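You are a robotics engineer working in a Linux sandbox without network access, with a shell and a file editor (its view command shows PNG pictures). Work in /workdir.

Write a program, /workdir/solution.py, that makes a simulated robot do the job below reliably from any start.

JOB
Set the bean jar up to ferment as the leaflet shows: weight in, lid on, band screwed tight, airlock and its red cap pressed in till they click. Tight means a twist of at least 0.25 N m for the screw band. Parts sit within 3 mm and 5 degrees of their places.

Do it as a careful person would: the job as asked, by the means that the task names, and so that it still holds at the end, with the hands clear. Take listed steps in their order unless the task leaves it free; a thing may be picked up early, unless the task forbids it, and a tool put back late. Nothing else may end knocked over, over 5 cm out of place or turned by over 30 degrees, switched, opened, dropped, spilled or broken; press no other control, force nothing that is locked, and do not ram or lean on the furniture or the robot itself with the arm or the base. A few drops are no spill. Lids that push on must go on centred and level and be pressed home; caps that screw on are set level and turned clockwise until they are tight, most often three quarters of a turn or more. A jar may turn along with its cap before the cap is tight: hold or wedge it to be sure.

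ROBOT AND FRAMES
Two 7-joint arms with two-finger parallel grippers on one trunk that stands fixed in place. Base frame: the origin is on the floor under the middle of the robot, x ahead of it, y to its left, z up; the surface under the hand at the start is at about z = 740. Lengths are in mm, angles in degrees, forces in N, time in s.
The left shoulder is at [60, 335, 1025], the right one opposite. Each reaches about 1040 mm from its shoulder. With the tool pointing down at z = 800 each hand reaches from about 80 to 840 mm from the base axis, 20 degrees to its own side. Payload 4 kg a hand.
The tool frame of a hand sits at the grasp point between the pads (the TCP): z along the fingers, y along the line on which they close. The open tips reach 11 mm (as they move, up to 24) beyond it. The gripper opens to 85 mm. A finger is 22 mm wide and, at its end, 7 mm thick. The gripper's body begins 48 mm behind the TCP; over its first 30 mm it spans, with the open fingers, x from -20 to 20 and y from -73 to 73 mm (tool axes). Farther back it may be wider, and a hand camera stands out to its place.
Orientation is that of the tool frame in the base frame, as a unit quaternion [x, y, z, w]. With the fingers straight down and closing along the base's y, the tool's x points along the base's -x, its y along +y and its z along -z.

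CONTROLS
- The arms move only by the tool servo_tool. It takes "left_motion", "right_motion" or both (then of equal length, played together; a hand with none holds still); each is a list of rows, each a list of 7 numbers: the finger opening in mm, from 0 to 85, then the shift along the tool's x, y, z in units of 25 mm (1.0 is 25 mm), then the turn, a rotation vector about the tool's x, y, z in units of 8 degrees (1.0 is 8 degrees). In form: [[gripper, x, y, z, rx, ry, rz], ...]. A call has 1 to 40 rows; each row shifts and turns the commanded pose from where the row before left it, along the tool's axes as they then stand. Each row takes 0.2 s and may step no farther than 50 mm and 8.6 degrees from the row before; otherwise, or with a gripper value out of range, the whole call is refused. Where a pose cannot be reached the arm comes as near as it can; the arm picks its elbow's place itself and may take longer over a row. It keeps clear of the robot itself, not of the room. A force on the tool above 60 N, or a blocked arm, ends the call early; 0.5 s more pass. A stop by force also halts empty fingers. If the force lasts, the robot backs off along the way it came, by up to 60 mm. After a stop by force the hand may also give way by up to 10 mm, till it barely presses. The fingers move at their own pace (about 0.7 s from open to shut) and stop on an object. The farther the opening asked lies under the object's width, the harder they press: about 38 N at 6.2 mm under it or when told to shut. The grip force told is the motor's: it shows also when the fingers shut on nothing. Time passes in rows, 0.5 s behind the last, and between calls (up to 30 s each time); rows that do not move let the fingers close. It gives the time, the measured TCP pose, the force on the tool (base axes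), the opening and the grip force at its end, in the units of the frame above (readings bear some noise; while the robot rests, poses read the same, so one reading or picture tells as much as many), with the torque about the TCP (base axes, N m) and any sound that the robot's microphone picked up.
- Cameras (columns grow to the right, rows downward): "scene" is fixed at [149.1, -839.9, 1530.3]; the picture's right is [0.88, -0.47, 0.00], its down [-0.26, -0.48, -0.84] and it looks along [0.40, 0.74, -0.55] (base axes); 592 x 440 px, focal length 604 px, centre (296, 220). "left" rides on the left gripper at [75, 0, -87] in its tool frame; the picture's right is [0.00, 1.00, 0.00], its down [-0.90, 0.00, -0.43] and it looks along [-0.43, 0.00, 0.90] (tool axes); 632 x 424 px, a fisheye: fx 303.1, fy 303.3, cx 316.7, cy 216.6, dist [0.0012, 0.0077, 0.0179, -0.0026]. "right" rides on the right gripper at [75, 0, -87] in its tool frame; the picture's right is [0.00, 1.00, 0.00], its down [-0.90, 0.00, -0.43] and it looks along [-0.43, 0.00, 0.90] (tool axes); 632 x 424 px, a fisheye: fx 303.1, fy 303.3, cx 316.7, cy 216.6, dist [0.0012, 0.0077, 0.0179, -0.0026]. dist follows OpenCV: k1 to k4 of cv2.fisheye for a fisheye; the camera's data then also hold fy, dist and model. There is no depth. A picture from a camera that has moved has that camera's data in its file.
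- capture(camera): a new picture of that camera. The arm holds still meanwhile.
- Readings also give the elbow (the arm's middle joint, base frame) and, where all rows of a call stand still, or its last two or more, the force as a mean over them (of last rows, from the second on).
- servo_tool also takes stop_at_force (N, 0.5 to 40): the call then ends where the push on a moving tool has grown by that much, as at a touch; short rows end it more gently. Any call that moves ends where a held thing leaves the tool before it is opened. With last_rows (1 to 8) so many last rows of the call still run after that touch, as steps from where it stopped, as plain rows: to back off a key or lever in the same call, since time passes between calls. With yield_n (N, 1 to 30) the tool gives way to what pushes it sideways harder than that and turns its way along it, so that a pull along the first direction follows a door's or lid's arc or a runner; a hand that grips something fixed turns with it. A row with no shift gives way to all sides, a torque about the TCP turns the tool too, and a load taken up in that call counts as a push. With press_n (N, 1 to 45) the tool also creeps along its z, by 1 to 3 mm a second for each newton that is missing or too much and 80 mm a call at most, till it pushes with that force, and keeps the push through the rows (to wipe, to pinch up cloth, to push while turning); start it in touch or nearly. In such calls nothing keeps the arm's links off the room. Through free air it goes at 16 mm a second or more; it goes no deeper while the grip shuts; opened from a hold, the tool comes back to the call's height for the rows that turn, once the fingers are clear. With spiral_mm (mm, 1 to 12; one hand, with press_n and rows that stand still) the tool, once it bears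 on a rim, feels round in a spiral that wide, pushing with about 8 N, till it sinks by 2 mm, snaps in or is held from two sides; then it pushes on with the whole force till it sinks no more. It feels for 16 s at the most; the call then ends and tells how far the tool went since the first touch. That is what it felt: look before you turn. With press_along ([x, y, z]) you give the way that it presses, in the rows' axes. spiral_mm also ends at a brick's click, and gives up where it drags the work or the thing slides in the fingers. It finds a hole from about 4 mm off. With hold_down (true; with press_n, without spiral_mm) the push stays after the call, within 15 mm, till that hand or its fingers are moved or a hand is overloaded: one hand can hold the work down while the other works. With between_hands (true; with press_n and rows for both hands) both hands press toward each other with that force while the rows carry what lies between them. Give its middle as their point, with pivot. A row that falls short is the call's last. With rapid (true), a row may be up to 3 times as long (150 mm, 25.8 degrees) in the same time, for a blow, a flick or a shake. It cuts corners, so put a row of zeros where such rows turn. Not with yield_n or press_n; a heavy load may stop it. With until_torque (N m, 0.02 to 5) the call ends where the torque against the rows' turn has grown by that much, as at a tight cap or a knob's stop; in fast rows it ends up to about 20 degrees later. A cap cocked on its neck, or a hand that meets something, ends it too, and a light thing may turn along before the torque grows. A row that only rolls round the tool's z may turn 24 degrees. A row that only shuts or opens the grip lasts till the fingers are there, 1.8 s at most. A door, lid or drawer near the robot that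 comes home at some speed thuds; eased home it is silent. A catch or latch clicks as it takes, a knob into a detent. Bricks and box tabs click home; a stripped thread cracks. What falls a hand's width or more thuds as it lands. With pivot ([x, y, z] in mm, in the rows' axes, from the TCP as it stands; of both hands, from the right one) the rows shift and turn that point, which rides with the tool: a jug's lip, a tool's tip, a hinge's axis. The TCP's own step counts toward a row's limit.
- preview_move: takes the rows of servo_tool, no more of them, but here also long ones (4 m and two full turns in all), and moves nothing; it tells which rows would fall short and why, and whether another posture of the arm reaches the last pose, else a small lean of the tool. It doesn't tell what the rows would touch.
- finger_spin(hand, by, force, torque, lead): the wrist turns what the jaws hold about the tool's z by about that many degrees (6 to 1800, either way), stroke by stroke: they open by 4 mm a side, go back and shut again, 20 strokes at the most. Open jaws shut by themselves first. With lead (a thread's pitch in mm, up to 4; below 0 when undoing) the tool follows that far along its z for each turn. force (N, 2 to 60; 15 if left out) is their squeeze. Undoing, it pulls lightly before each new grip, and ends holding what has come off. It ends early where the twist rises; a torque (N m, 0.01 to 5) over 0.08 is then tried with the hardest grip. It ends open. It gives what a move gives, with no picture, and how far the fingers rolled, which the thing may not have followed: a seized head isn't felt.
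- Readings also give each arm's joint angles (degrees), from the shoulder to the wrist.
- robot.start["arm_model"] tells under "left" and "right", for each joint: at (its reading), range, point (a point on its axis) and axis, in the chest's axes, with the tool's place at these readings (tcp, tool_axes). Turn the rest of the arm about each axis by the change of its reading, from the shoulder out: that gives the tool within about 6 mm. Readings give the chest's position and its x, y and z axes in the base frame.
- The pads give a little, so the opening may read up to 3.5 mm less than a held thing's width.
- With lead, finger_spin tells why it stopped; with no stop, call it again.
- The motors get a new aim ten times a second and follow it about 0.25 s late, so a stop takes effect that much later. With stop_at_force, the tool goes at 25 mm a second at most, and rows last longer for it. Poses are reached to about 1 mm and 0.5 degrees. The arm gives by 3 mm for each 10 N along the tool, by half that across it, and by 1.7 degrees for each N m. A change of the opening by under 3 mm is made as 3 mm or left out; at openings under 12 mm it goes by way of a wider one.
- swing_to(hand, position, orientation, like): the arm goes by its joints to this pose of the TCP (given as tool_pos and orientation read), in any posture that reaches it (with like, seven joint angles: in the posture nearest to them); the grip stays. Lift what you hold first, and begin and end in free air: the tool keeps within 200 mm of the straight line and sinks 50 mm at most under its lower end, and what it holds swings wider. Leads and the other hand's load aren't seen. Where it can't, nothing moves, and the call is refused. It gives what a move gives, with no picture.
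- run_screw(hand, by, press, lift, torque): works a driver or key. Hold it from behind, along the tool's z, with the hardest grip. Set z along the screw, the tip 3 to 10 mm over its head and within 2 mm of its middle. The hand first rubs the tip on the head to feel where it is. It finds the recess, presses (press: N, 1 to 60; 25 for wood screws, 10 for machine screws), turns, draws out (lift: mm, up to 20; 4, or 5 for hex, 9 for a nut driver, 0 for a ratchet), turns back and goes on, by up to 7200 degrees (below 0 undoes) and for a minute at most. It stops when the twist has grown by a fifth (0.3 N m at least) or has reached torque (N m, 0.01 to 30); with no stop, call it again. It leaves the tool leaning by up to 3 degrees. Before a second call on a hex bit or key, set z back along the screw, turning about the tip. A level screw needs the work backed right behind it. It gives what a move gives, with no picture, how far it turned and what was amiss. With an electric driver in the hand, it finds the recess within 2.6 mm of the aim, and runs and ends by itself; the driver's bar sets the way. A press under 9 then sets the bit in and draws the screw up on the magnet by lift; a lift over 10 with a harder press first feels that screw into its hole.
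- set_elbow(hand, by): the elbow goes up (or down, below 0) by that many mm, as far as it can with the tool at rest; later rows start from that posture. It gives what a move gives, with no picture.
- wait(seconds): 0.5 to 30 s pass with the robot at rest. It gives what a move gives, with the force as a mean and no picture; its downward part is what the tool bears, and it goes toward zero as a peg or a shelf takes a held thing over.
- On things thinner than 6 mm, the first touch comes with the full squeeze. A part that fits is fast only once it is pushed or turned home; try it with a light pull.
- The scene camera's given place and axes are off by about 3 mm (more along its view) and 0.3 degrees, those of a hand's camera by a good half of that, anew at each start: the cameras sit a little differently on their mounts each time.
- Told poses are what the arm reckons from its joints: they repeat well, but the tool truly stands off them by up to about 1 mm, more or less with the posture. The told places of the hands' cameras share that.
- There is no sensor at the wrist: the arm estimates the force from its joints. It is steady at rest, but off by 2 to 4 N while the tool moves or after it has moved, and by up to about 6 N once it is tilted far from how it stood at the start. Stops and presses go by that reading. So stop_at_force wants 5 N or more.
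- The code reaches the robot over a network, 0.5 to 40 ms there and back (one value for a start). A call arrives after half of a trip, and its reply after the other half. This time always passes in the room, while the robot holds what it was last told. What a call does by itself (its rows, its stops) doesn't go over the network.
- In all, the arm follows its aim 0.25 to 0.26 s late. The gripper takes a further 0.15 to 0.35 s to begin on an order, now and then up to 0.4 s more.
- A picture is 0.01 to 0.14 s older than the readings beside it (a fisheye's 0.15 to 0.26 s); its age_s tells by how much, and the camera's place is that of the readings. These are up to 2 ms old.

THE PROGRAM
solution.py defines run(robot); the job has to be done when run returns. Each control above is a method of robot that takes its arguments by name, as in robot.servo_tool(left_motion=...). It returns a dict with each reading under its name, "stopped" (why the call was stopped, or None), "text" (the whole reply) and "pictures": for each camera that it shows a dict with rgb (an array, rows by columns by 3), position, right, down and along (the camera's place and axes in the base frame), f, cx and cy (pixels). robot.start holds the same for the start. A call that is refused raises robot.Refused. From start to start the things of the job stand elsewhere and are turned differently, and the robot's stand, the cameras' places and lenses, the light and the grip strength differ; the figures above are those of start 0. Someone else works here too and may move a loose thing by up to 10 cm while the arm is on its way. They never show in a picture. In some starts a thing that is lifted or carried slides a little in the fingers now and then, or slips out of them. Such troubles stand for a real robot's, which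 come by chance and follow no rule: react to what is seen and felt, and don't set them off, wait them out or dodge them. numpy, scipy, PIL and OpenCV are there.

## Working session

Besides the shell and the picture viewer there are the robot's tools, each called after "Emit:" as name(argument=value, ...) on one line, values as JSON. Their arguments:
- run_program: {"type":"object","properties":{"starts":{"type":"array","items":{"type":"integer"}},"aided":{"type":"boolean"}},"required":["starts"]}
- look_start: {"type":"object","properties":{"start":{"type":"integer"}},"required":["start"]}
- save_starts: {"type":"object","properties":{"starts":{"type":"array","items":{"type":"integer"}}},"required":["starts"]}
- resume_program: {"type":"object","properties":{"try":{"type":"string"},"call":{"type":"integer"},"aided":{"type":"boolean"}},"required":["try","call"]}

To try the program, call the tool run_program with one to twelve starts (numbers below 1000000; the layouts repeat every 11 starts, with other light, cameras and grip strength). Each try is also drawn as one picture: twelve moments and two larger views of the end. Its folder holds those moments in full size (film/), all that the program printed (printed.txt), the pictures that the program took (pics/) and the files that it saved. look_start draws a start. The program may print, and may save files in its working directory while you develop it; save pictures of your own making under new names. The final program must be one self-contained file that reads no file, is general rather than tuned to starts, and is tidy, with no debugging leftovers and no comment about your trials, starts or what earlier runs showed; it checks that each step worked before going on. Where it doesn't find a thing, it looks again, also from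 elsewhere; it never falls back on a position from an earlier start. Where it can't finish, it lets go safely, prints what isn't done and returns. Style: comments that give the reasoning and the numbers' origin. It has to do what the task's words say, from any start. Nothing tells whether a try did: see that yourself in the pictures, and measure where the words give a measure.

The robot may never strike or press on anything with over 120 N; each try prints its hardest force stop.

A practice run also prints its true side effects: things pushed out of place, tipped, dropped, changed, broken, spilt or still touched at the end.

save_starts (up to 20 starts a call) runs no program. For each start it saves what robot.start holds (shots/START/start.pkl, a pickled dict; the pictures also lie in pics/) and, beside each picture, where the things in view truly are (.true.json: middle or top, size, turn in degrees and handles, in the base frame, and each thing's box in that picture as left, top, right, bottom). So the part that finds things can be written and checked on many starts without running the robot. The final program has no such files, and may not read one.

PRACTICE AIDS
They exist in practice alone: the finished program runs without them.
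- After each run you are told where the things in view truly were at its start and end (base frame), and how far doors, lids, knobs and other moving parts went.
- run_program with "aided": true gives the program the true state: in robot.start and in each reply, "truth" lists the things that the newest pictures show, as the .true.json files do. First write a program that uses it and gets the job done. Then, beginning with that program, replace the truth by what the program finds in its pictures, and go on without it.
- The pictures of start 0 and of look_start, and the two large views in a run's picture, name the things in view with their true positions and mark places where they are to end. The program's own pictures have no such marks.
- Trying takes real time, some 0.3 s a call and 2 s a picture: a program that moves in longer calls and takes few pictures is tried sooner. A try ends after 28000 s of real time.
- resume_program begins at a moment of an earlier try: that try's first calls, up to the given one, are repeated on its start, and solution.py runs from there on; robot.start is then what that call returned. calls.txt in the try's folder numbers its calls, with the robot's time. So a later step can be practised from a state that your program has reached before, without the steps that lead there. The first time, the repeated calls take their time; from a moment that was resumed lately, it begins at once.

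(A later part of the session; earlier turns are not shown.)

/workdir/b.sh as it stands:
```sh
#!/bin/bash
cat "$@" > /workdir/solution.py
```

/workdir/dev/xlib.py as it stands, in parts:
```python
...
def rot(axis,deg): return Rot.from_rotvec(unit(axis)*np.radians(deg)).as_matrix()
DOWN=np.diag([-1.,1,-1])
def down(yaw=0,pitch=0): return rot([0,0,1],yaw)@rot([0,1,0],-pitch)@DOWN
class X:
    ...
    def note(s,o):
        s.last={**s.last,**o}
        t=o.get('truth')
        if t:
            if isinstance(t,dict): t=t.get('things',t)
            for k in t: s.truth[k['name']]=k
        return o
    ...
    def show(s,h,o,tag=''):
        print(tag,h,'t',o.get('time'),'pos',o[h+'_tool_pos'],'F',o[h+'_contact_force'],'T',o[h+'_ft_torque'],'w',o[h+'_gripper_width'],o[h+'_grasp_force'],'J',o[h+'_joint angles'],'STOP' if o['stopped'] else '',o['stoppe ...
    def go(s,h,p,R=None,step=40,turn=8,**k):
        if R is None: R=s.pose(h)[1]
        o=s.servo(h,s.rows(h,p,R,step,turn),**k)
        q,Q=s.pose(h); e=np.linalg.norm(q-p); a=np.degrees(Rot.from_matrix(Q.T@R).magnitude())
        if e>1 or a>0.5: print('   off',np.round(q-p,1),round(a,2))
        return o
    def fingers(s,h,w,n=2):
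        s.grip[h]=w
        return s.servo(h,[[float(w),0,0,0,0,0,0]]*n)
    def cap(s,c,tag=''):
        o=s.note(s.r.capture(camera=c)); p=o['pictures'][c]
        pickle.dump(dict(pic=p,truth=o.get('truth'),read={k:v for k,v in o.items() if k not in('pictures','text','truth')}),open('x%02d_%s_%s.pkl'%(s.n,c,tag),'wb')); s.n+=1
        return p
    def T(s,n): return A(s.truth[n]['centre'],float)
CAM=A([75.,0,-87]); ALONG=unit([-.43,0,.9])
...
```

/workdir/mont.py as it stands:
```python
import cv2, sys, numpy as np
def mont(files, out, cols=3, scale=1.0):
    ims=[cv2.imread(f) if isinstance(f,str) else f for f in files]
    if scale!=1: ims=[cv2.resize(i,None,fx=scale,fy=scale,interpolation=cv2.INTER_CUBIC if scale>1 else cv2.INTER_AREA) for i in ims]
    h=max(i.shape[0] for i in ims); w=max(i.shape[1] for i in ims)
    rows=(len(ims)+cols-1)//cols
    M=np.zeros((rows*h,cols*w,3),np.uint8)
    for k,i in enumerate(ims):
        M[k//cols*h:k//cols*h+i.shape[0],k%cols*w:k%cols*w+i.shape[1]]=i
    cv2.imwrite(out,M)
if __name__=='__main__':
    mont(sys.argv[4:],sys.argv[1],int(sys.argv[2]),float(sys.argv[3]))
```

Emit:
run_program(starts=[0], aided=true)

```text
start 0: the program ran to its end; ended at 53 s after 46 calls; force stops 0; side effects: none; picture: runs/003_start0/film.png
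truly, at the start (base frame, mm): bean jar middle [660.0, -24.0, 807.0], turned -70.0 degrees; pickle weight middle [619.0, 216.0, 761.0], turned -174.0 degrees; vented lid middle [674.0, 282.0, 759.0], turned 83.0 degrees; screw band middle [584.0, 119.0, 755.0], turned -170.0 degrees; airlock middle [653.0, -143.0, 764.0], turned -107.0 degrees; airlock cap middle [732.0, -229.0, 755.0], turned -171.0 degrees; pale green peg board middle [685.0, -196.0, 754.0], turned -95.0 degrees; pale green board middle [698.0, 182.0, 744.0], turned -99.0 degrees
truly, at the end (base frame, mm): bean jar middle [660.0, -24.0, 807.0], turned -70.0 degrees; pickle weight middle [619.0, 216.0, 761.0], turned -174.0 degrees; vented lid middle [674.0, 282.0, 759.0], turned 83.0 degrees; screw band middle [584.0, 119.0, 755.0], turned -170.0 degrees; airlock middle [653.0, -143.0, 764.0], turned -107.0 degrees; airlock cap middle [732.0, -229.0, 755.0], turned -171.0 degrees; pale green peg board middle [685.0, -196.0, 754.0], turned -95.0 degrees; pale green board middle [698.0, 182.0, 744.0], turned -99.0 degrees
2] F [0.9, 0.8, -1.0] T [0.01, -0.27, -0.17] w 85.1 0.0 J [-13.7, 51.8, -67.0, 102.9, 92.9, 59.1, 88.3]   
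 right t 46.9 pos [713.2, -228.9, 891.2] F [0.9, 0.0, -0.2] T [0.18, -0.06, 0.0] w 85.1 0.0 J [-23.4, 57.2, -66.3, 94.0, 92.9, 53.0, 104.6]   
   off [ 0.5  0.1 -1.3] 0.26
 right t 48.0 pos [712.1, -229.0, 813.2] F [0.8, -0.2, -0.5] T [0.1, -0.23, 0.12] w 85.1 0.0 J [-21.2, 63.6, -60.5, 96.9, 104.5, 50.2, 94.4]   
 right t 49.7 pos [712.9, -229.0, 891.7] F [2.1, -0.9, 0.2] T [-0.17, 0.03, 0.03] w 85.1 0.1 J [-23.1, 56.8, -65.8, 94.0, 92.6, 52.9, 104.3]   
 right t 52.6 pos [450.1, -248.3, 1000.3] F [2.0, 0.1, 0.2] T [0.01, 0.05, -0.13] w 85.1 0.1 J [-57.3, 28.4, -103.3, 128.9, 72.0, 52.7, 93.7]   
   off [0.1 1.7 0.3] 0.12
{'bean jar': {'name': 'bean jar', 'centre': [660.0, -24.0, 807.0], 'size': [62.0, 62.0, 135.0], 'yaw': -70.0, 'tilt': 0, 'foot_top_z': [740.0, 875.0]}, 'pickle weight': {'name': 'pickle weight', 'centre': [619.0, 216.0, 761.0], 'size': [44.0, 44.0, 26.0], 'yaw': -174.0, 'tilt': 0, 'foot_top_z': [748.0, 774.0]}, 'vented lid': {'name': 'vented lid', 'centre': [674.0, 282.0, 759.0], 'size': [52.0, 52.0, 23.0], 'yaw': 83.0, 'tilt': 0, 'foot_top_z': [748.0, 771.0]}, 'screw band': {'name': 'screw band', 'centre': [584.0, 119.0, 755.0], 'size': [61.0, 61.0, 18.0], 'yaw': -170.0, 'tilt': 13, 'foot_top_z': [739.0, 772.0]}, 'airlock': {'name': 'airlock', 'centre': [653.0, -143.0, 764.0], 'size': [32.0, 32.0, 93.0], 'yaw': -107.0, 'tilt': 90, 'foot_top_z': [748.0, 780.0]}, 'airlock cap': {'name': 'airlock cap', 'centre': [732.0, -229.0, 755.0], 'size': [38.0, 38.0, 15.0], 'yaw': -171.0, 'tilt': 0, 'foot_top_z': [748.0, 763.0]}, 'pale green peg board': {'name': 'pale green peg board', 'centre': [685.0, -196.0, 754.0], 'size': [200.0, 220.0, 28.0], 'yaw': -95.0, 'tilt': 0, 'foot_top_z': [740.0, 768.0]}, 'pale green board': {'name': 'pale green board', 'centre': [698.0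, 182.0, 744.0], 'size': [200.0, 220.0, 8.0], 'yaw': -99.0, 'tilt': 0, 'foot_top_z': [740.0, 748.0]}, 'fermenting leaflet': {'name': 'fermenting leaflet', 'centre': [959.0, 61.0, 873.0], 'size': [420.0, 193.0, 265.0], 'yaw': -90.0, 'tilt': 0, 'foot_top_z': [740.0, 1005.0]}, 'ball of twine': {'name': 'ball of twine', 'centre': [976.0, 560.0, 775.0], 'size': [73.0, 73.0, 70.0], 'yaw': -160.0, 'tilt': 0, 'foot_top_z': [740.0, 810.0]}, 'notebook': {'name': 'notebook', 'centre': [931.0, -500.0, 746.0], 'size': [155.0, 210.0, 13.0], 'yaw': -86.0, 'tilt': 0, 'foot_top_z': [740.0, 753.0]}}
```

```bash
cd /workdir; cat > dev/util.py <<'E'
import pickle, glob, numpy as np, cv2, sys
sys.path.insert(0,'/workdir')
from mont import mont
from scipy.spatial.transform import Rotation as Rot
A=np.array
def load(pat): return pickle.load(open(sorted(glob.glob(pat))[0],'rb'))
def proj(p,X):
    X=np.asarray(X,float); C=np.stack([p['right'],p['down'],p['along']]); q=(X-p['position'])@C.T
    if p.get('model')=='fisheye':
        r=np.hypot(q[...,0],q[...,1])+1e-9; t=np.arctan2(r,q[...,2]); k=p['dist']; d=t*(1+k[0]*t**2+k[1]*t**4+k[2]*t**6+k[3]*t**8)
        return np.stack([p['cx']+p['f']*d*q[...,0]/r,p['cy']+p['fy']*d*q[...,1]/r],-1)
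    return np.stack([p['cx']+p['f']*q[...,0]/q[...,2],p['cy']+p['f']*q[...,1]/q[...,2]],-1)
def rect(p,o,u,v,ur,vr,s=4,grid=10,gamma=1.0):
    """picture on the plane o+a*u+b*v, with a grid in mm; b grows upward"""
    a=np.arange(ur[0],ur[1],1/s); b=np.arange(vr[1],vr[0],-1/s)
    X=A(o,float)+a[None,:,None]*A(u,float)+b[:,None,None]*A(v,float)
    m=proj(p,X).astype(np.float32)
    im=cv2.remap(np.ascontiguousarray(p['rgb'][...,::-1]),m[...,0],m[...,1],cv2.INTER_CUBIC)
    im=(255*(im/255.)**gamma).astype(np.uint8)
    if grid:
        for g in range(int(np.ceil(ur[0]/grid))*grid,int(ur[1]),grid):
            xx=int((g-ur[0])*s); cv2.putText(im,str(g),(xx-8,12),0,.35,(0,255,255),1)
            for g2 in range(int(np.ceil(vr[0]/grid))*grid,int(vr[1]),grid):
                yy=int((vr[1]-g2)*s); cv2.circle(im,(xx,yy),1,(0,255,255),-1)
        for g2 in range(int(np.ceil(vr[0]/grid))*grid,int(vr[1]),grid):
            cv2.putText(im,str(g2),(0,int((vr[1]-g2)*s)+4),0,.35,(0,255,255),1)
    return im
E
cat > dev/v.py <<'E'
from util import *
D='/workdir/runs/003_start0/'
ims=[]
for n,ax in (('x00',0),('x01',1),('x02',1),('x04',1),('x06',1),('x10',0)):
    d=load(D+n+'*'); r=d['read']; R=Rot.from_quat(r['left_orientation']).as_matrix()
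    if n=='x00': continue
    if ax==0: ims.append(rect(d['pic'],r['left_tool_pos'],R[:,ax],-R[:,2],(-130,130),(-40,260),3,20,.5))
    else: ims.append(rect(d['pic'],r['left_tool_pos'],R[:,ax],-R[:,2],(-90,90),(-40,110),3,10,.5))
mont([np.vstack(ims[:2]),np.vstack(ims[2:4]),ims[4]],'/workdir/view/a.png',3)
E
cd dev; python3 v.py
```

```text
Traceback (most recent call last):
  File "/workdir/dev/v.py", line 5, in <module>
    d=load(D+n+'*'); r=d['read']; R=Rot.from_quat(r['left_orientation']).as_matrix()
                                                  ~^^^^^^^^^^^^^^^^^^^^
KeyError: 'left_orientation'
```

View /workdir/view/a.png

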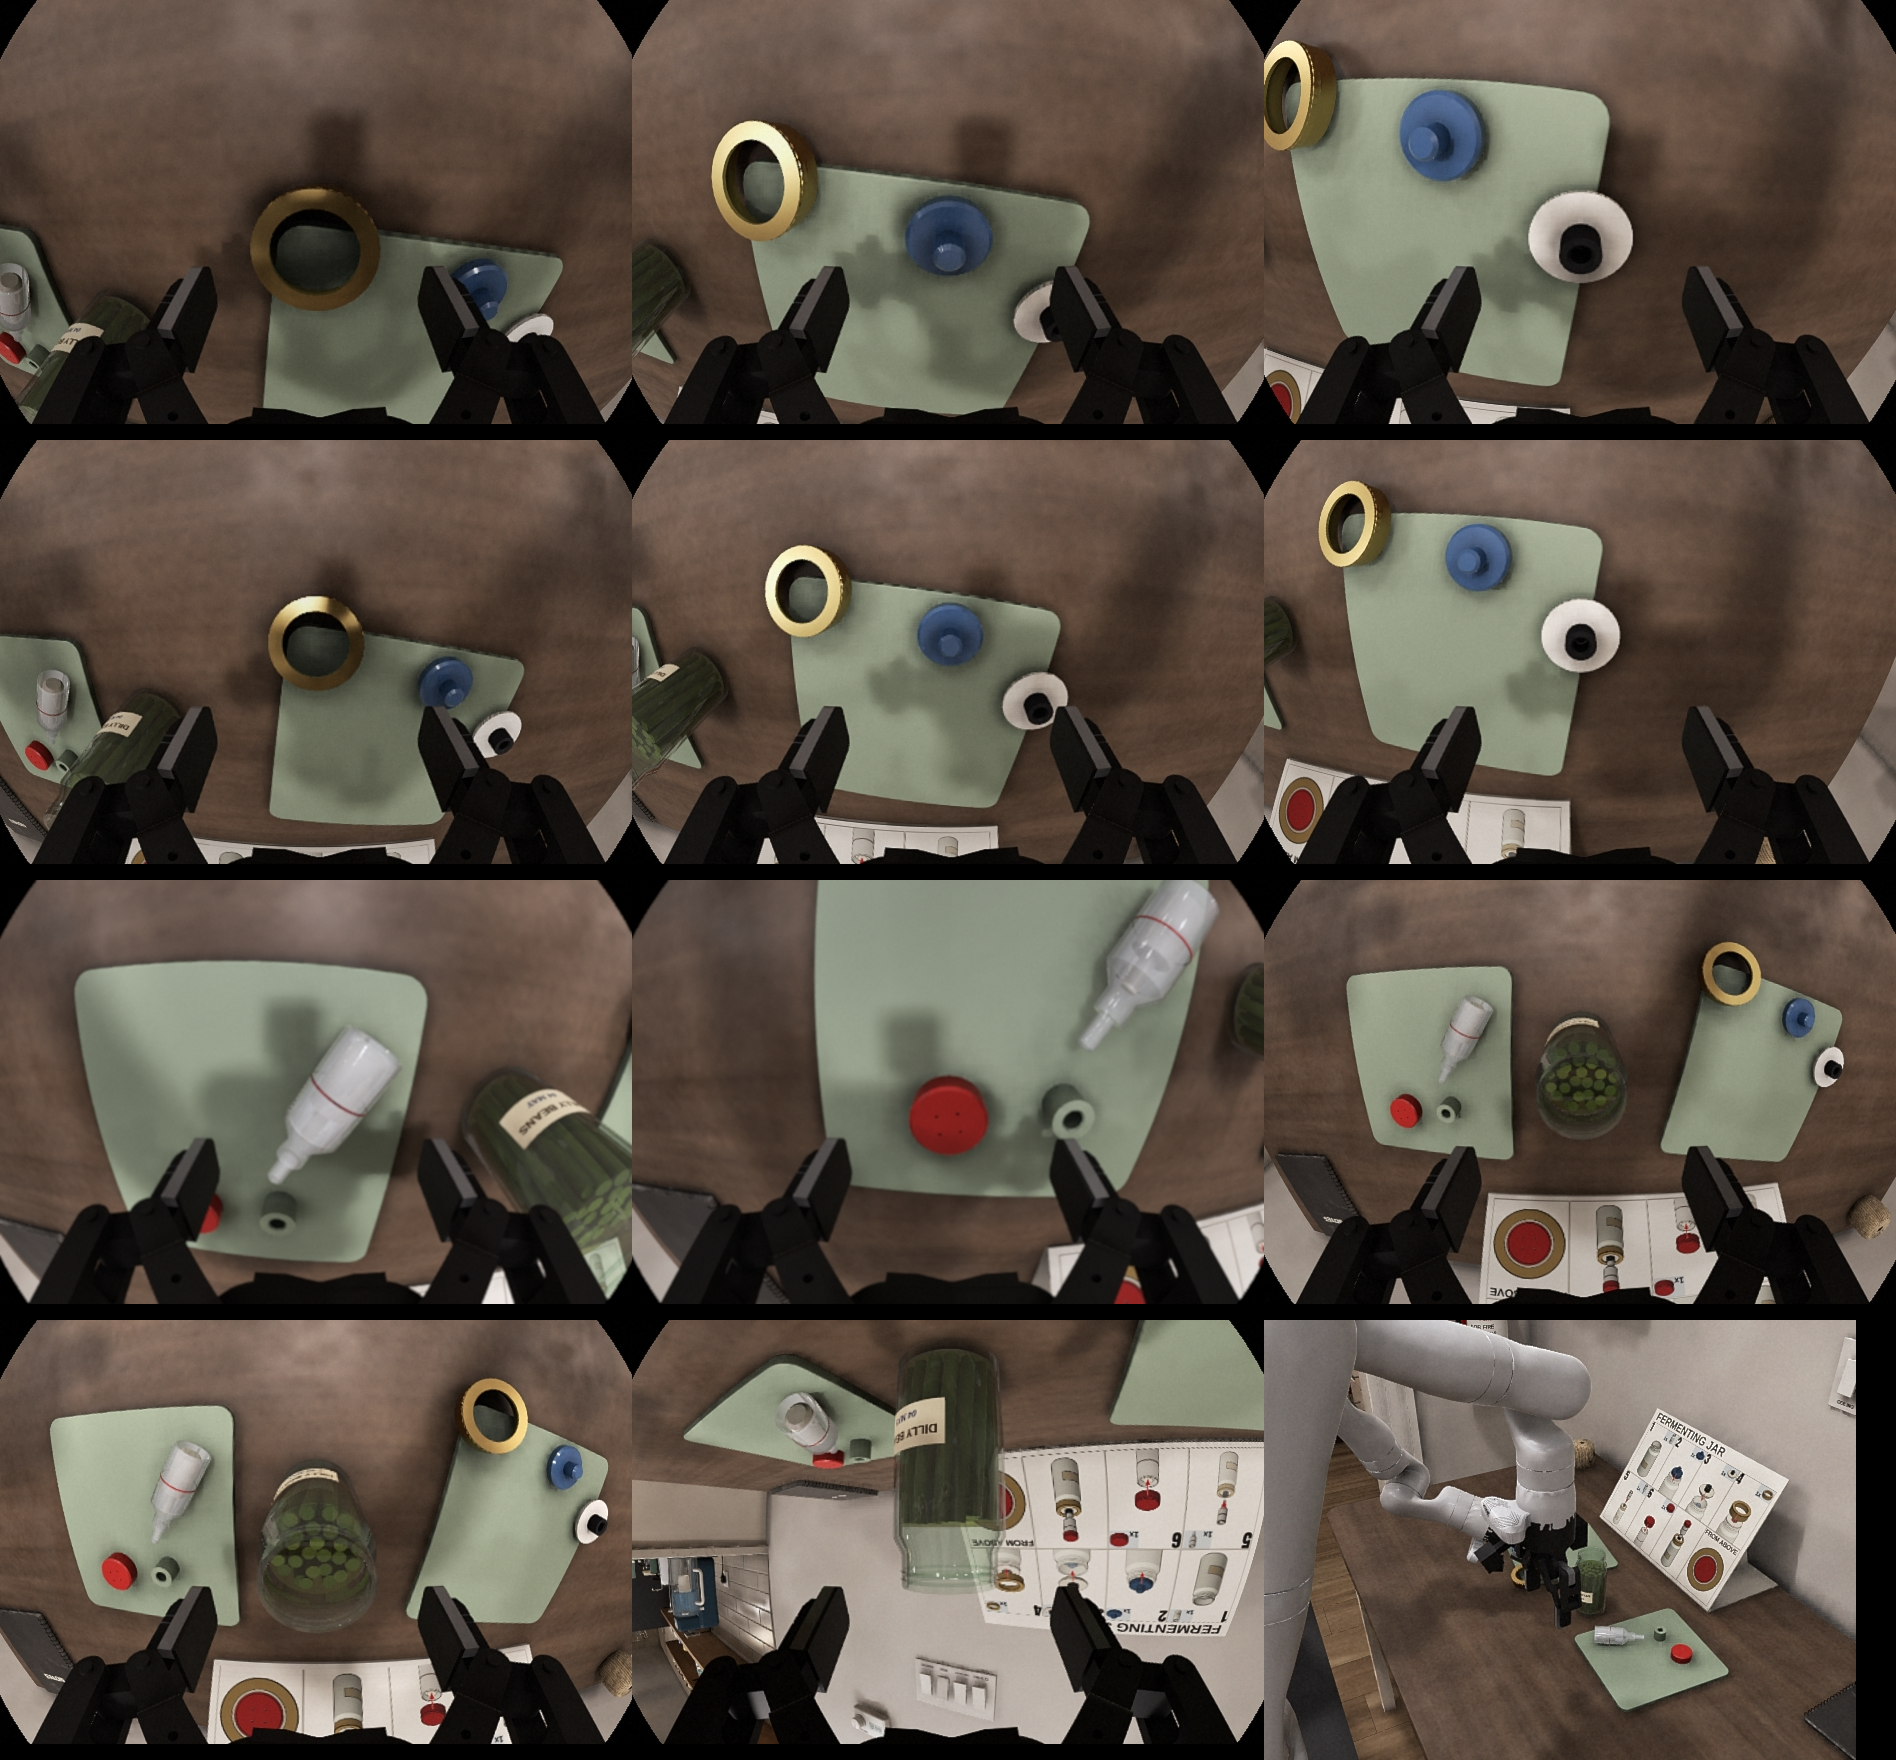

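```bash
cd /workdir; sed -i 's/read={k:v for k,v in o.items() if/read={k:v for k,v in s.last.items() if/' dev/xlib.py; rm view/a.png; cat > dev/v.py <<'E'
from util import *
from xlib import down
D='/workdir/runs/003_start0/'
ims=[]
for n,ax,yaw in (('x01',1,70),('x02',1,70),('x04',1,70),('x06',1,70),('x10',0,160)):
    d=load(D+n+'*'); R=down(yaw); o=[520,60,900]
    if ax==0: ims.append(rect(d['pic'],o,R[:,ax],-R[:,2],(-130,130),(-40,230),2.5,20,.5))
    else: ims.append(rect(d['pic'],o,R[:,ax],-R[:,2],(-90,90),(-40,95),2.5,10,.5))
print(d['read'].keys())
mont([np.vstack(ims[:2]),np.vstack(ims[2:4]),ims[4]],'/workdir/view/a.png',3)
E
cd dev; python3 v.py
```

```text
dict_keys(['stopped', 'taken'])
```

View /workdir/view/a.png

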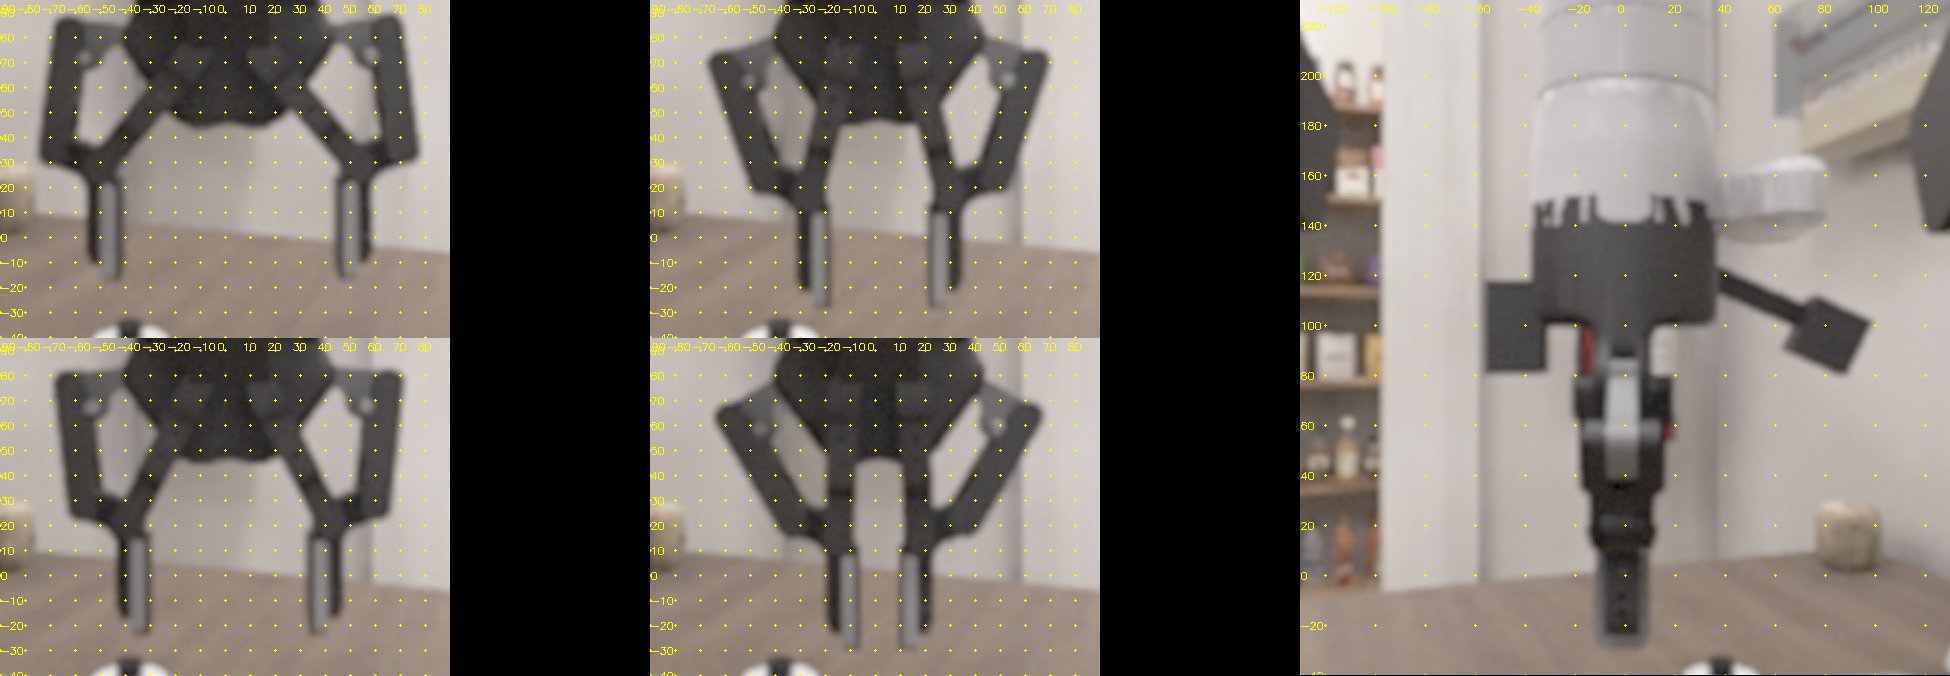

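```bash
cd /workdir; rm view/a.png; cat > dev/v.py <<'E'
from util import *
D='/workdir/runs/003_start0/'
import os
print([os.path.basename(f) for f in sorted(glob.glob(D+'*.pkl'))])
ims=[]
def side(d,o,ur,vr,s=8,g=.6):
    p=d['pic']; o=A(o,float); w=o-p['position']; w[2]=0; w/=np.linalg.norm(w); u=np.cross(w,[0,0,1])
    return rect(p,o,u,[0,0,1],ur,vr,s,5,g)
ims.append(side(load(D+'x11*'),[584,119,748],(-37,37),(-28,47)))
ims.append(side(load(D+'x12*'),[619,216,748],(-37,37),(-28,47)))
ims.append(side(load(D+'x13*'),[674,282,748],(-37,37),(-28,47)))
D2='/workdir/runs/002_start0/'
a=np.radians(-107+90); u=A([np.cos(a),np.sin(a),0]); v=np.cross([0,0,1],u)
ims.append(rect(load(D2+'x06*')['pic'],[653,-143,764],u,v,(-55,55),(-30,30),5.4,5,.8))
ims[-1]=np.vstack([ims[-1],rect(load(D2+'x08*')['pic'],[653,-143,764],u,v,(-55,55),(-25,25),5.4,5,.8)])
ims.append(side(load(D2+'x12*'),[660,-24,800],(-37,37),(10,85)))
ims.append(rect(load(D2+'x11*')['pic'],[660,-24,875],[1,0,0],[0,1,0],(-37,37),(-37,37),8,0,.7))
mont(ims,'/workdir/view/a.png',3)
E
cd dev; python3 v.py
```

```text
['x00_right_hand0.pkl', 'x01_right_hand70.pkl', 'x02_right_hand70_62.pkl', 'x03_left_own62.pkl', 'x04_right_hand70_38.pkl', 'x05_left_own38.pkl', 'x06_right_hand70_15.pkl', 'x07_left_own15.pkl', 'x08_right_hand70_0.pkl', 'x09_left_own0.pkl', 'x10_right_hand160.pkl', 'x11_left_screw_band.pkl', 'x12_left_pickle_weight.pkl', 'x13_left_vented_lid.pkl', 'x14_right_airlock.pkl', 'x15_right_airlock_cap.pkl']
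```

View /workdir/view/a.png

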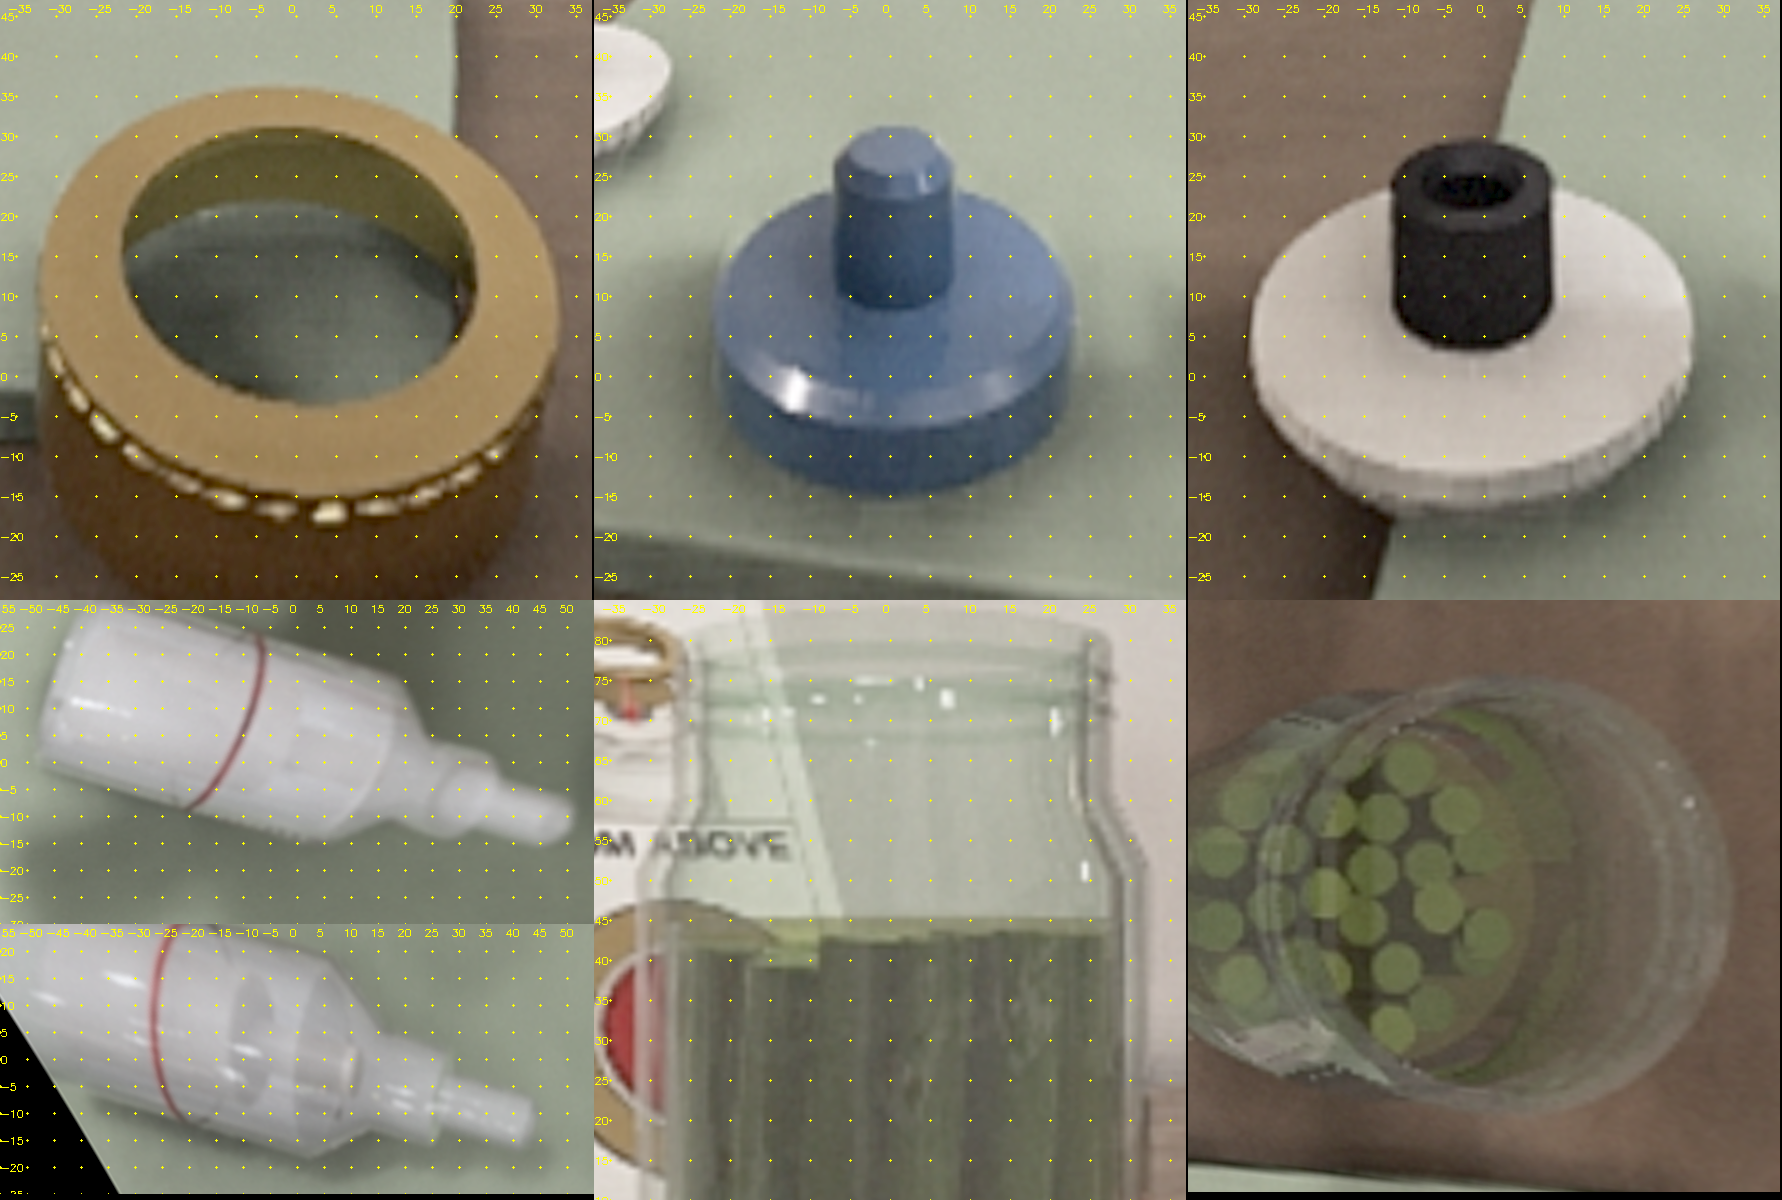

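```bash
cd /workdir; cat >> dev/xlib.py <<'E'
def ori(az,pitch,yaw):
    """tool z leaning by pitch toward azimuth az, after a yaw about the vertical"""
    a=np.radians(az)
    return rot([np.sin(a),-np.cos(a),0],pitch)@rot([0,0,1],yaw)@DOWN
def tip(w): return 24.3-57.15+np.sqrt(57.15**2-(w/2-5.85)**2)
E
cat > dev/e3.py <<'E'
def run(robot):
    x=X(robot); Z=A([0,0,1.])
    J=x.T('bean jar'); W=A([490,-40,0.]); az=55
    h='right'; u=A([np.cos(np.radians(az)),np.sin(np.radians(az)),0])
    x.go(h,[450,-250,1000],ori(0,0,120)); x.go(h,[450,-250,1000],ori(0,0,180+az))
    R=ori(az,72,180+az); g=A([J[0],J[1],830])-5*u
    x.go(h,g-90*u+60*Z,R); x.cap(h,'jar')
    x.go(h,g-90*u,R);x.cap(h,'jar'); x.go(h,g,R,step=15,stop_at_force=10); x.fingers(h,0,5)
    x.go(h,g+15*Z,R,step=5); x.show(h,x.note(robot.wait(seconds=1)))
    g2=A([W[0],W[1],830])-5*u
    x.go(h,g2+15*Z,R,step=15); x.cap('scene'); print(x.truth['bean jar'])
    x.go(h,g2,R,step=3); x.fingers(h,85,5); x.cap('scene'); print(x.truth['bean jar'])
    J=x.T('bean jar')
    R=ori(az,88,180+az); g=A([J[0],J[1],808])-7*u
    x.go(h,g-10*u+5*Z,R,step=10); x.go(h,g,R,step=5); x.fingers(h,0,5); x.cap(h,'hold'); x.cap('scene'); print(x.truth['bean jar'])
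    J=x.T('bean jar')
    h='left'; R=ori(0,0,az+180)
    x.go(h,[450,200,1000],ori(0,0,120)); x.go(h,[450,200,1000],R)
    x.go(h,[J[0],J[1],960],R); x.cap(h,'rim'); x.go(h,[J[0],J[1],920],R); x.cap(h,'rim'); x.go(h,[J[0],J[1],960],R)
    for n,w,zt,zend in (('pickle weight',14,761,843+13),('vented lid',20,758,875+6)):
        t=x.T(n); x.grip[h]=w+25
        x.go(h,[t[0],t[1],960],R); x.go(h,[t[0],t[1],830],R); x.cap(h,'over')
        x.go(h,[t[0],t[1],zt+tip(w)],R,step=15); x.fingers(h,0,5)
        x.go(h,[t[0],t[1],830],R,step=15); x.cap(h,'held'); x.go(h,[t[0],t[1],950],R,step=25)
        x.go(h,[J[0],J[1],950],R,step=25); x.cap(h,'held'); print(x.truth[n])
        x.go(h,[J[0],J[1],920],R,step=15); x.cap(h,'held'); x.cap('right','side')
        x.go(h,[J[0],J[1],zend+tip(w)-6],R,step=2,stop_at_force=6); x.cap(h,'in'); x.cap('right','side'); print(x.truth[n])
        x.fingers(h,w+5,3); x.go(h,[J[0],J[1],950],R,step=10); x.cap(h,'after'); x.cap('right','side'); print(x.truth[n])
    x.cap('scene')
E
./b.sh dev/xlib.py dev/e3.py
```

```text
(no output)
```

Emit:
run_program(starts=[9], aided=true)

```text
start 9: the program ran to its end; ended at 78 s after 71 calls; force stops 0; side effects: none; picture: runs/004_start9/film.png
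truly, at the start (base frame, mm): bean jar middle [690.0, -15.0, 807.0], turned -83.0 degrees; pickle weight middle [704.0, 149.0, 761.0], turned -20.0 degrees; vented lid middle [732.0, 269.0, 759.0], turned 105.0 degrees; screw band middle [604.0, 129.0, 757.0], turned -35.0 degrees; airlock middle [575.0, -249.0, 764.0], turned 36.0 degrees; airlock cap middle [662.0, -168.0, 755.0], turned -97.0 degrees; pale green peg board middle [681.0, -252.0, 754.0], turned -97.0 degrees; pale green board middle [664.0, 195.0, 744.0], turned -78.0 degrees
truly, at the end (base frame, mm): bean jar middle [690.0, -15.0, 807.0], turned -83.0 degrees; pickle weight middle [689.0, 8.0, 888.0], turned -7.0 degrees; vented lid middle [691.0, 10.0, 906.0], turned 106.0 degrees; screw band middle [604.0, 129.0, 757.0], turned -35.0 degrees; airlock middle [575.0, -249.0, 764.0], turned 36.0 degrees; airlock cap middle [662.0, -168.0, 755.0], turned -97.0 degrees; pale green board middle [664.0, 195.0, 744.0], turned -78.0 degrees; pale green peg board middle [681.0, -252.0, 754.0], turned -97.0 degrees; fermenting leaflet middle [944.0, -172.0, 873.0], turned -90.0 degrees
'foot_top_z': [875.0, 901.0]}
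 left t 60.3 pos [732.1, 269.9, 961.3] F [-0.7, -1.3, -0.9] T [-0.06, -0.08, -0.03] w 45.2 0.1 J [6.5, 58.6, 7.3, 26.4, -6.4, 94.8, -58.2]   
   off [0.1 0.9 1.3] 0.33
 left t 61.8 pos [731.5, 269.4, 829.8] F [-1.1, 0.3, -0.6] T [-0.11, -0.15, 0.08] w 45.2 0.0 J [7.5, 62.2, 7.3, 42.9, -6.3, 75.5, -57.5]   
 left t 63.1 pos [731.9, 268.5, 781.7] F [1.1, -0.1, -0.1] T [-0.03, 0.05, 0.07] w 45.2 0.0 J [7.4, 65.0, 6.9, 45.9, -6.8, 69.6, -57.0]   
 left t 65.2 pos [732.4, 268.4, 781.8] F [0.1, 0.1, -0.3] T [-0.15, -0.01, 0.06] w 20.0 34.2 J [7.4, 65.0, 7.0, 45.6, -6.8, 69.8, -57.0]   
 left t 66.5 pos [731.2, 269.9, 829.8] F [-0.1, 0.1, -2.0] T [-0.09, -0.12, -0.03] w 20.0 34.1 J [7.4, 61.6, 7.3, 44.3, -6.5, 74.2, -57.2]   
   off [-0.8  0.9 -0.2] 0.23
 left t 68.2 pos [732.2, 269.1, 950.5] F [-0.4, -0.9, 0.8] T [0.05, -0.03, -0.08] w 20.0 34.0 J [6.7, 59.0, 7.7, 27.6, -6.7, 93.6, -58.2]   
 left t 71.1 pos [696.0, 41.6, 948.5] F [-0.3, 0.2, -1.3] T [-0.07, 0.03, 0.03] w 20.0 33.6 J [24.5, 70.4, 11.0, 2.3, -10.8, 107.2, -79.0]   
   off [ 6.  56.6 -1.5] 0.26
{'name': 'vented lid', 'centre': [696.0, 42.0, 926.0], 'size': [52.0, 52.0, 23.0], 'yaw': 105.0, 'tilt': 0, 'foot_top_z': [914.0, 938.0]}
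 left t 73.7 pos [690.7, 14.3, 933.8] F [-1.0, 0.9, -0.1] T [-0.21, -0.11, 0.02] w 20.0 33.5 J [26.9, 71.8, 24.5, 1.3, -24.1, 106.4, -81.2]   
   off [ 0.7 29.3 13.8] 0.67
 left t 75.7 pos [689.9, 8.4, 928.7] F [-0.5, 1.6, 0.2] T [-0.34, -0.06, -0.03] w 20.0 34.0 J [27.5, 71.8, 24.5, 2.3, -24.1, 105.4, -81.4] STOP stopped in row 7 (left hand): the force on the tool changed by as much as was asked; the commanded pose now lies on the row's line, as far along as the tool got {'stopped in row 7 (left hand)': "the force on the tool changed by as much as was asked; the commanded pose now lies on the row's line, as far along as the tool got"}
   off [-0.1 23.4 29.6] 0.81
{'name': 'vented lid', 'centre': [691.0, 9.0, 907.0], 'size': [52.0, 52.0, 23.0], 'yaw': 104.0, 'tilt': 1, 'foot_top_z': [895.0, 919.0]}
 left t 77.2 pos [690.7, 10.0, 928.0] F [-0.1, 1.3, -0.2] T [-0.25, -0.09, 0.06] w 24.8 0.3 J [27.5, 71.7, 24.5, 2.9, -24.1, 105.1, -81.1]   
 left t 78.0 pos [689.2, 7.4, 930.2] F [0.3, 0.5, -1.3] T [-0.08, 0.12, -0.08] w 24.8 0.1 J [27.6, 71.7, 24.5, 2.4, -24.1, 105.4, -81.5]   
   off [ -0.8  22.4 -19.8] 0.81
{'name': 'vented lid', 'centre': [691.0, 10.0, 906.0], 'size': [52.0, 52.0, 23.0], 'yaw': 106.0, 'tilt': 7, 'foot_top_z': [890.0, 922.0]}
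```

```bash
cd /workdir; cut -c1-420 runs/004_start9/printed.txt | head -32
```

```text
 right t 2.8 pos [470.1, -230.6, 1020.0] F [-0.7, -0.3, -0.1] T [0.02, -0.19, -0.1] w 85.2 0.1 J [-23.7, 69.3, -119.7, 90.1, 66.8, 117.5, 175.0]   
   off [20.1 19.4 20. ] 47.41
 right t 3.5 pos [469.8, -229.3, 1019.9] F [-0.6, -0.5, -0.4] T [0.0, -0.13, -0.1] w 85.2 0.2 J [-23.5, 69.2, -119.6, 90.1, 66.8, 117.4, 175.4]   
   off [19.8 20.7 19.9] 161.83
 right t 4.2 pos [469.1, -228.2, 1017.8] F [-0.4, 0.4, -0.1] T [-0.09, -0.08, -0.07] w 85.2 0.2 J [-23.4, 69.2, -119.5, 91.0, 67.2, 117.2, 175.3]   
   off [-166.4 -135.4  127.8] 164.22
 right t 4.9 pos [468.9, -227.4, 1017.0] F [0.0, 0.3, -0.2] T [-0.07, -0.02, -0.08] w 85.2 0.0 J [-23.5, 69.3, -119.7, 91.6, 67.4, 116.8, 175.4]   
   off [-166.6 -134.6  187. ] 163.62
 right t 5.7 pos [469.7, -225.7, 1015.3] F [-1.1, 0.0, 0.0] T [0.02, -0.17, -0.12] w 85.2 0.1 J [-22.9, 69.8, -120.2, 92.1, 68.4, 117.5, 175.2]   
   off [-217.4 -206.6  185.3] 162.92
 right t 8.2 pos [469.8, -225.7, 1015.3] F [-1.1, -0.1, 0.0] T [0.02, -0.16, -0.13] w 0.0 27.2 J [-22.9, 69.8, -120.2, 92.1, 68.4, 117.4, 175.2]   
 right t 11.6 pos [469.1, -216.6, 983.9] F [-0.4, -0.7, -1.0] T [0.23, -0.2, 0.05] w 0.0 26.6 J [-20.5, 72.7, -120.6, 103.8, 76.3, 117.1, 175.2]   
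   off [-218.  -197.5  138.9] 150.07
 right t 13.2 pos [469.1, -216.7, 984.1] F [-0.4, -0.7, -1.0] T [0.23, -0.18, 0.04] w 0.0 27.4 J [-20.5, 72.6, -120.7, 103.8, 76.3, 117.1, 175.2]   
 right t 13.9 pos [467.7, -213.7, 982.1] F [-1.6, -0.4, -0.4] T [0.22, -0.3, 0.11] w 0.0 27.3 J [-20.0, 72.5, -120.4, 105.3, 77.0, 116.8, 175.4]   
   off [ -19.4 -169.6  137.1] 147.95
{'name': 'bean jar', 'centre': [690.0, -15.0, 807.0], 'size': [62.0, 62.0, 135.0], 'yaw': -83.0, 'tilt': 0, 'foot_top_z': [740.0, 875.0]}
 right t 18.9 pos [458.9, -188.4, 959.9] F [-1.2, -0.9, -0.1] T [0.34, -0.32, 0.12] w 0.0 27.1 J [-14.3, 72.6, -117.5, 118.0, 84.8, 116.8, 175.4]   
   off [ -28.2 -144.3  129.9] 130.09
 right t 21.4 pos [459.0, -188.7, 959.5] F [-0.6, -2.0, -0.7] T [0.49, -0.26, 0.22] w 84.8 0.0 J [-14.1, 73.1, -117.9, 118.1, 85.1, 117.4, 175.2]   
{'name': 'bean jar', 'centre': [690.0, -15.0, 807.0], 'size': [62.0, 62.0, 135.0], 'yaw': -83.0, 'tilt': 0, 'foot_top_z': [740.0, 875.0]}
 right t 22.2 pos [460.1, -187.3, 957.7] F [-0.2, -0.4, -0.1] T [0.32, -0.16, 0.13] w 84.8 0.1 J [-13.6, 73.0, -117.2, 119.0, 85.9, 117.4, 175.1]   
   off [-220.1 -158.4  144.7] 129.81
 right t 23.8 pos [462.2, -185.3, 952.8] F [-2.0, 0.3, -0.4] T [0.26, -0.43, 0.13] w 84.8 0.1 J [-13.3, 73.2, -116.2, 120.8, 87.7, 117.0, 175.7]   
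   off [-223.8 -164.6  144.8] 127.27
 right t 26.5 pos [461.7, -184.6, 952.5] F [-2.7, -1.0, 0.1] T [0.42, -0.48, 0.2] w 0.0 25.6 J [-13.0, 73.0, -115.8, 120.7, 87.7, 117.1, 175.5]   
{'name': 'bean jar', 'centre': [690.0, -15.0, 807.0], 'size': [62.0, 62.0, 135.0], 'yaw': -83.0, 'tilt': 0, 'foot_top_z': [740.0, 875.0]}
 left t 30.1 pos [449.9, 200.1, 999.0] F [0.1, 0.9, -0.3] T [-0.19, -0.03, 0.11] w 85.2 0.1 J [0.5, 18.6, -23.9, 94.9, 8.1, 68.4, 33.5]   
   off [-0.1  0.1 -1. ] 0.19
 left t 33.6 pos [449.8, 200.0, 1001.3] F [-0.4, -0.3, -0.7] T [-0.17, -0.09, -0.03] w 85.2 0.1 J [16.6, 16.4, -1.9, 95.7, 0.4, 67.7, -73.5]   
   off [-0.2  0.   1.3] 0.41
 left t 36.6 pos [670.6, 3.3, 961.3] F [0.0, -0.2, -0.4] T [-0.1, 0.0, -0.07] w 85.2 0.0 J [28.0, 70.0, 0.5, 1.1, -0.5, 109.0, -83.2]   
```

```bash
cd /workdir; python3 - <<'E'
s=open('dev/xlib.py').read()
s=s.replace("        if e>1 or a>0.5: print('   off',np.round(q-p,1),round(a,2))\n","        if (e>3 or a>1.5) and not o['stopped']: print('   off',np.round(q-p,1),round(a,2))\n        if (e>10 or a>5) and not k: print(o['text']); raise SystemExit\n")
s=s.replace("""'J',o[h+'_joint angles'],'STOP' if o['stopped'] else '',o['stopped'] or '', {k:v for k,v in o.items() if not k.startswith(('left','right','chest')) and k not in('text','time','pictures','stopped','truth')} or '')""","""'J',[int(j) for j in o[h+'_joint angles']],(o['stopped'] or '')[:110], {k:v for k,v in o.items() if not k.startswith(('left','right','chest','stopped')) and k not in('text','time','pictures','truth')} or '')""")
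s=s.replace("    def T(s,n)","    def P(s,*ns):\n        for n in ns: t=s.truth[n]; print('    TRUE',n,t['centre'],t['yaw'],t['tilt'],t['foot_top_z'])\n    def T(s,n)")
open('dev/xlib.py','w').write(s)
s=open('dev/e3.py').read()
s=s.replace("x.go(h,[450,-250,1000],ori(0,0,120)); x.go","x.go")
s=s.replace("print(x.truth['bean jar'])","x.P('bean jar')").replace("print(x.truth[n])","x.P(n)")
open('dev/e3.py','w').write(s)
E
./b.sh dev/xlib.py dev/e3.py
```

```text
(no output)
```

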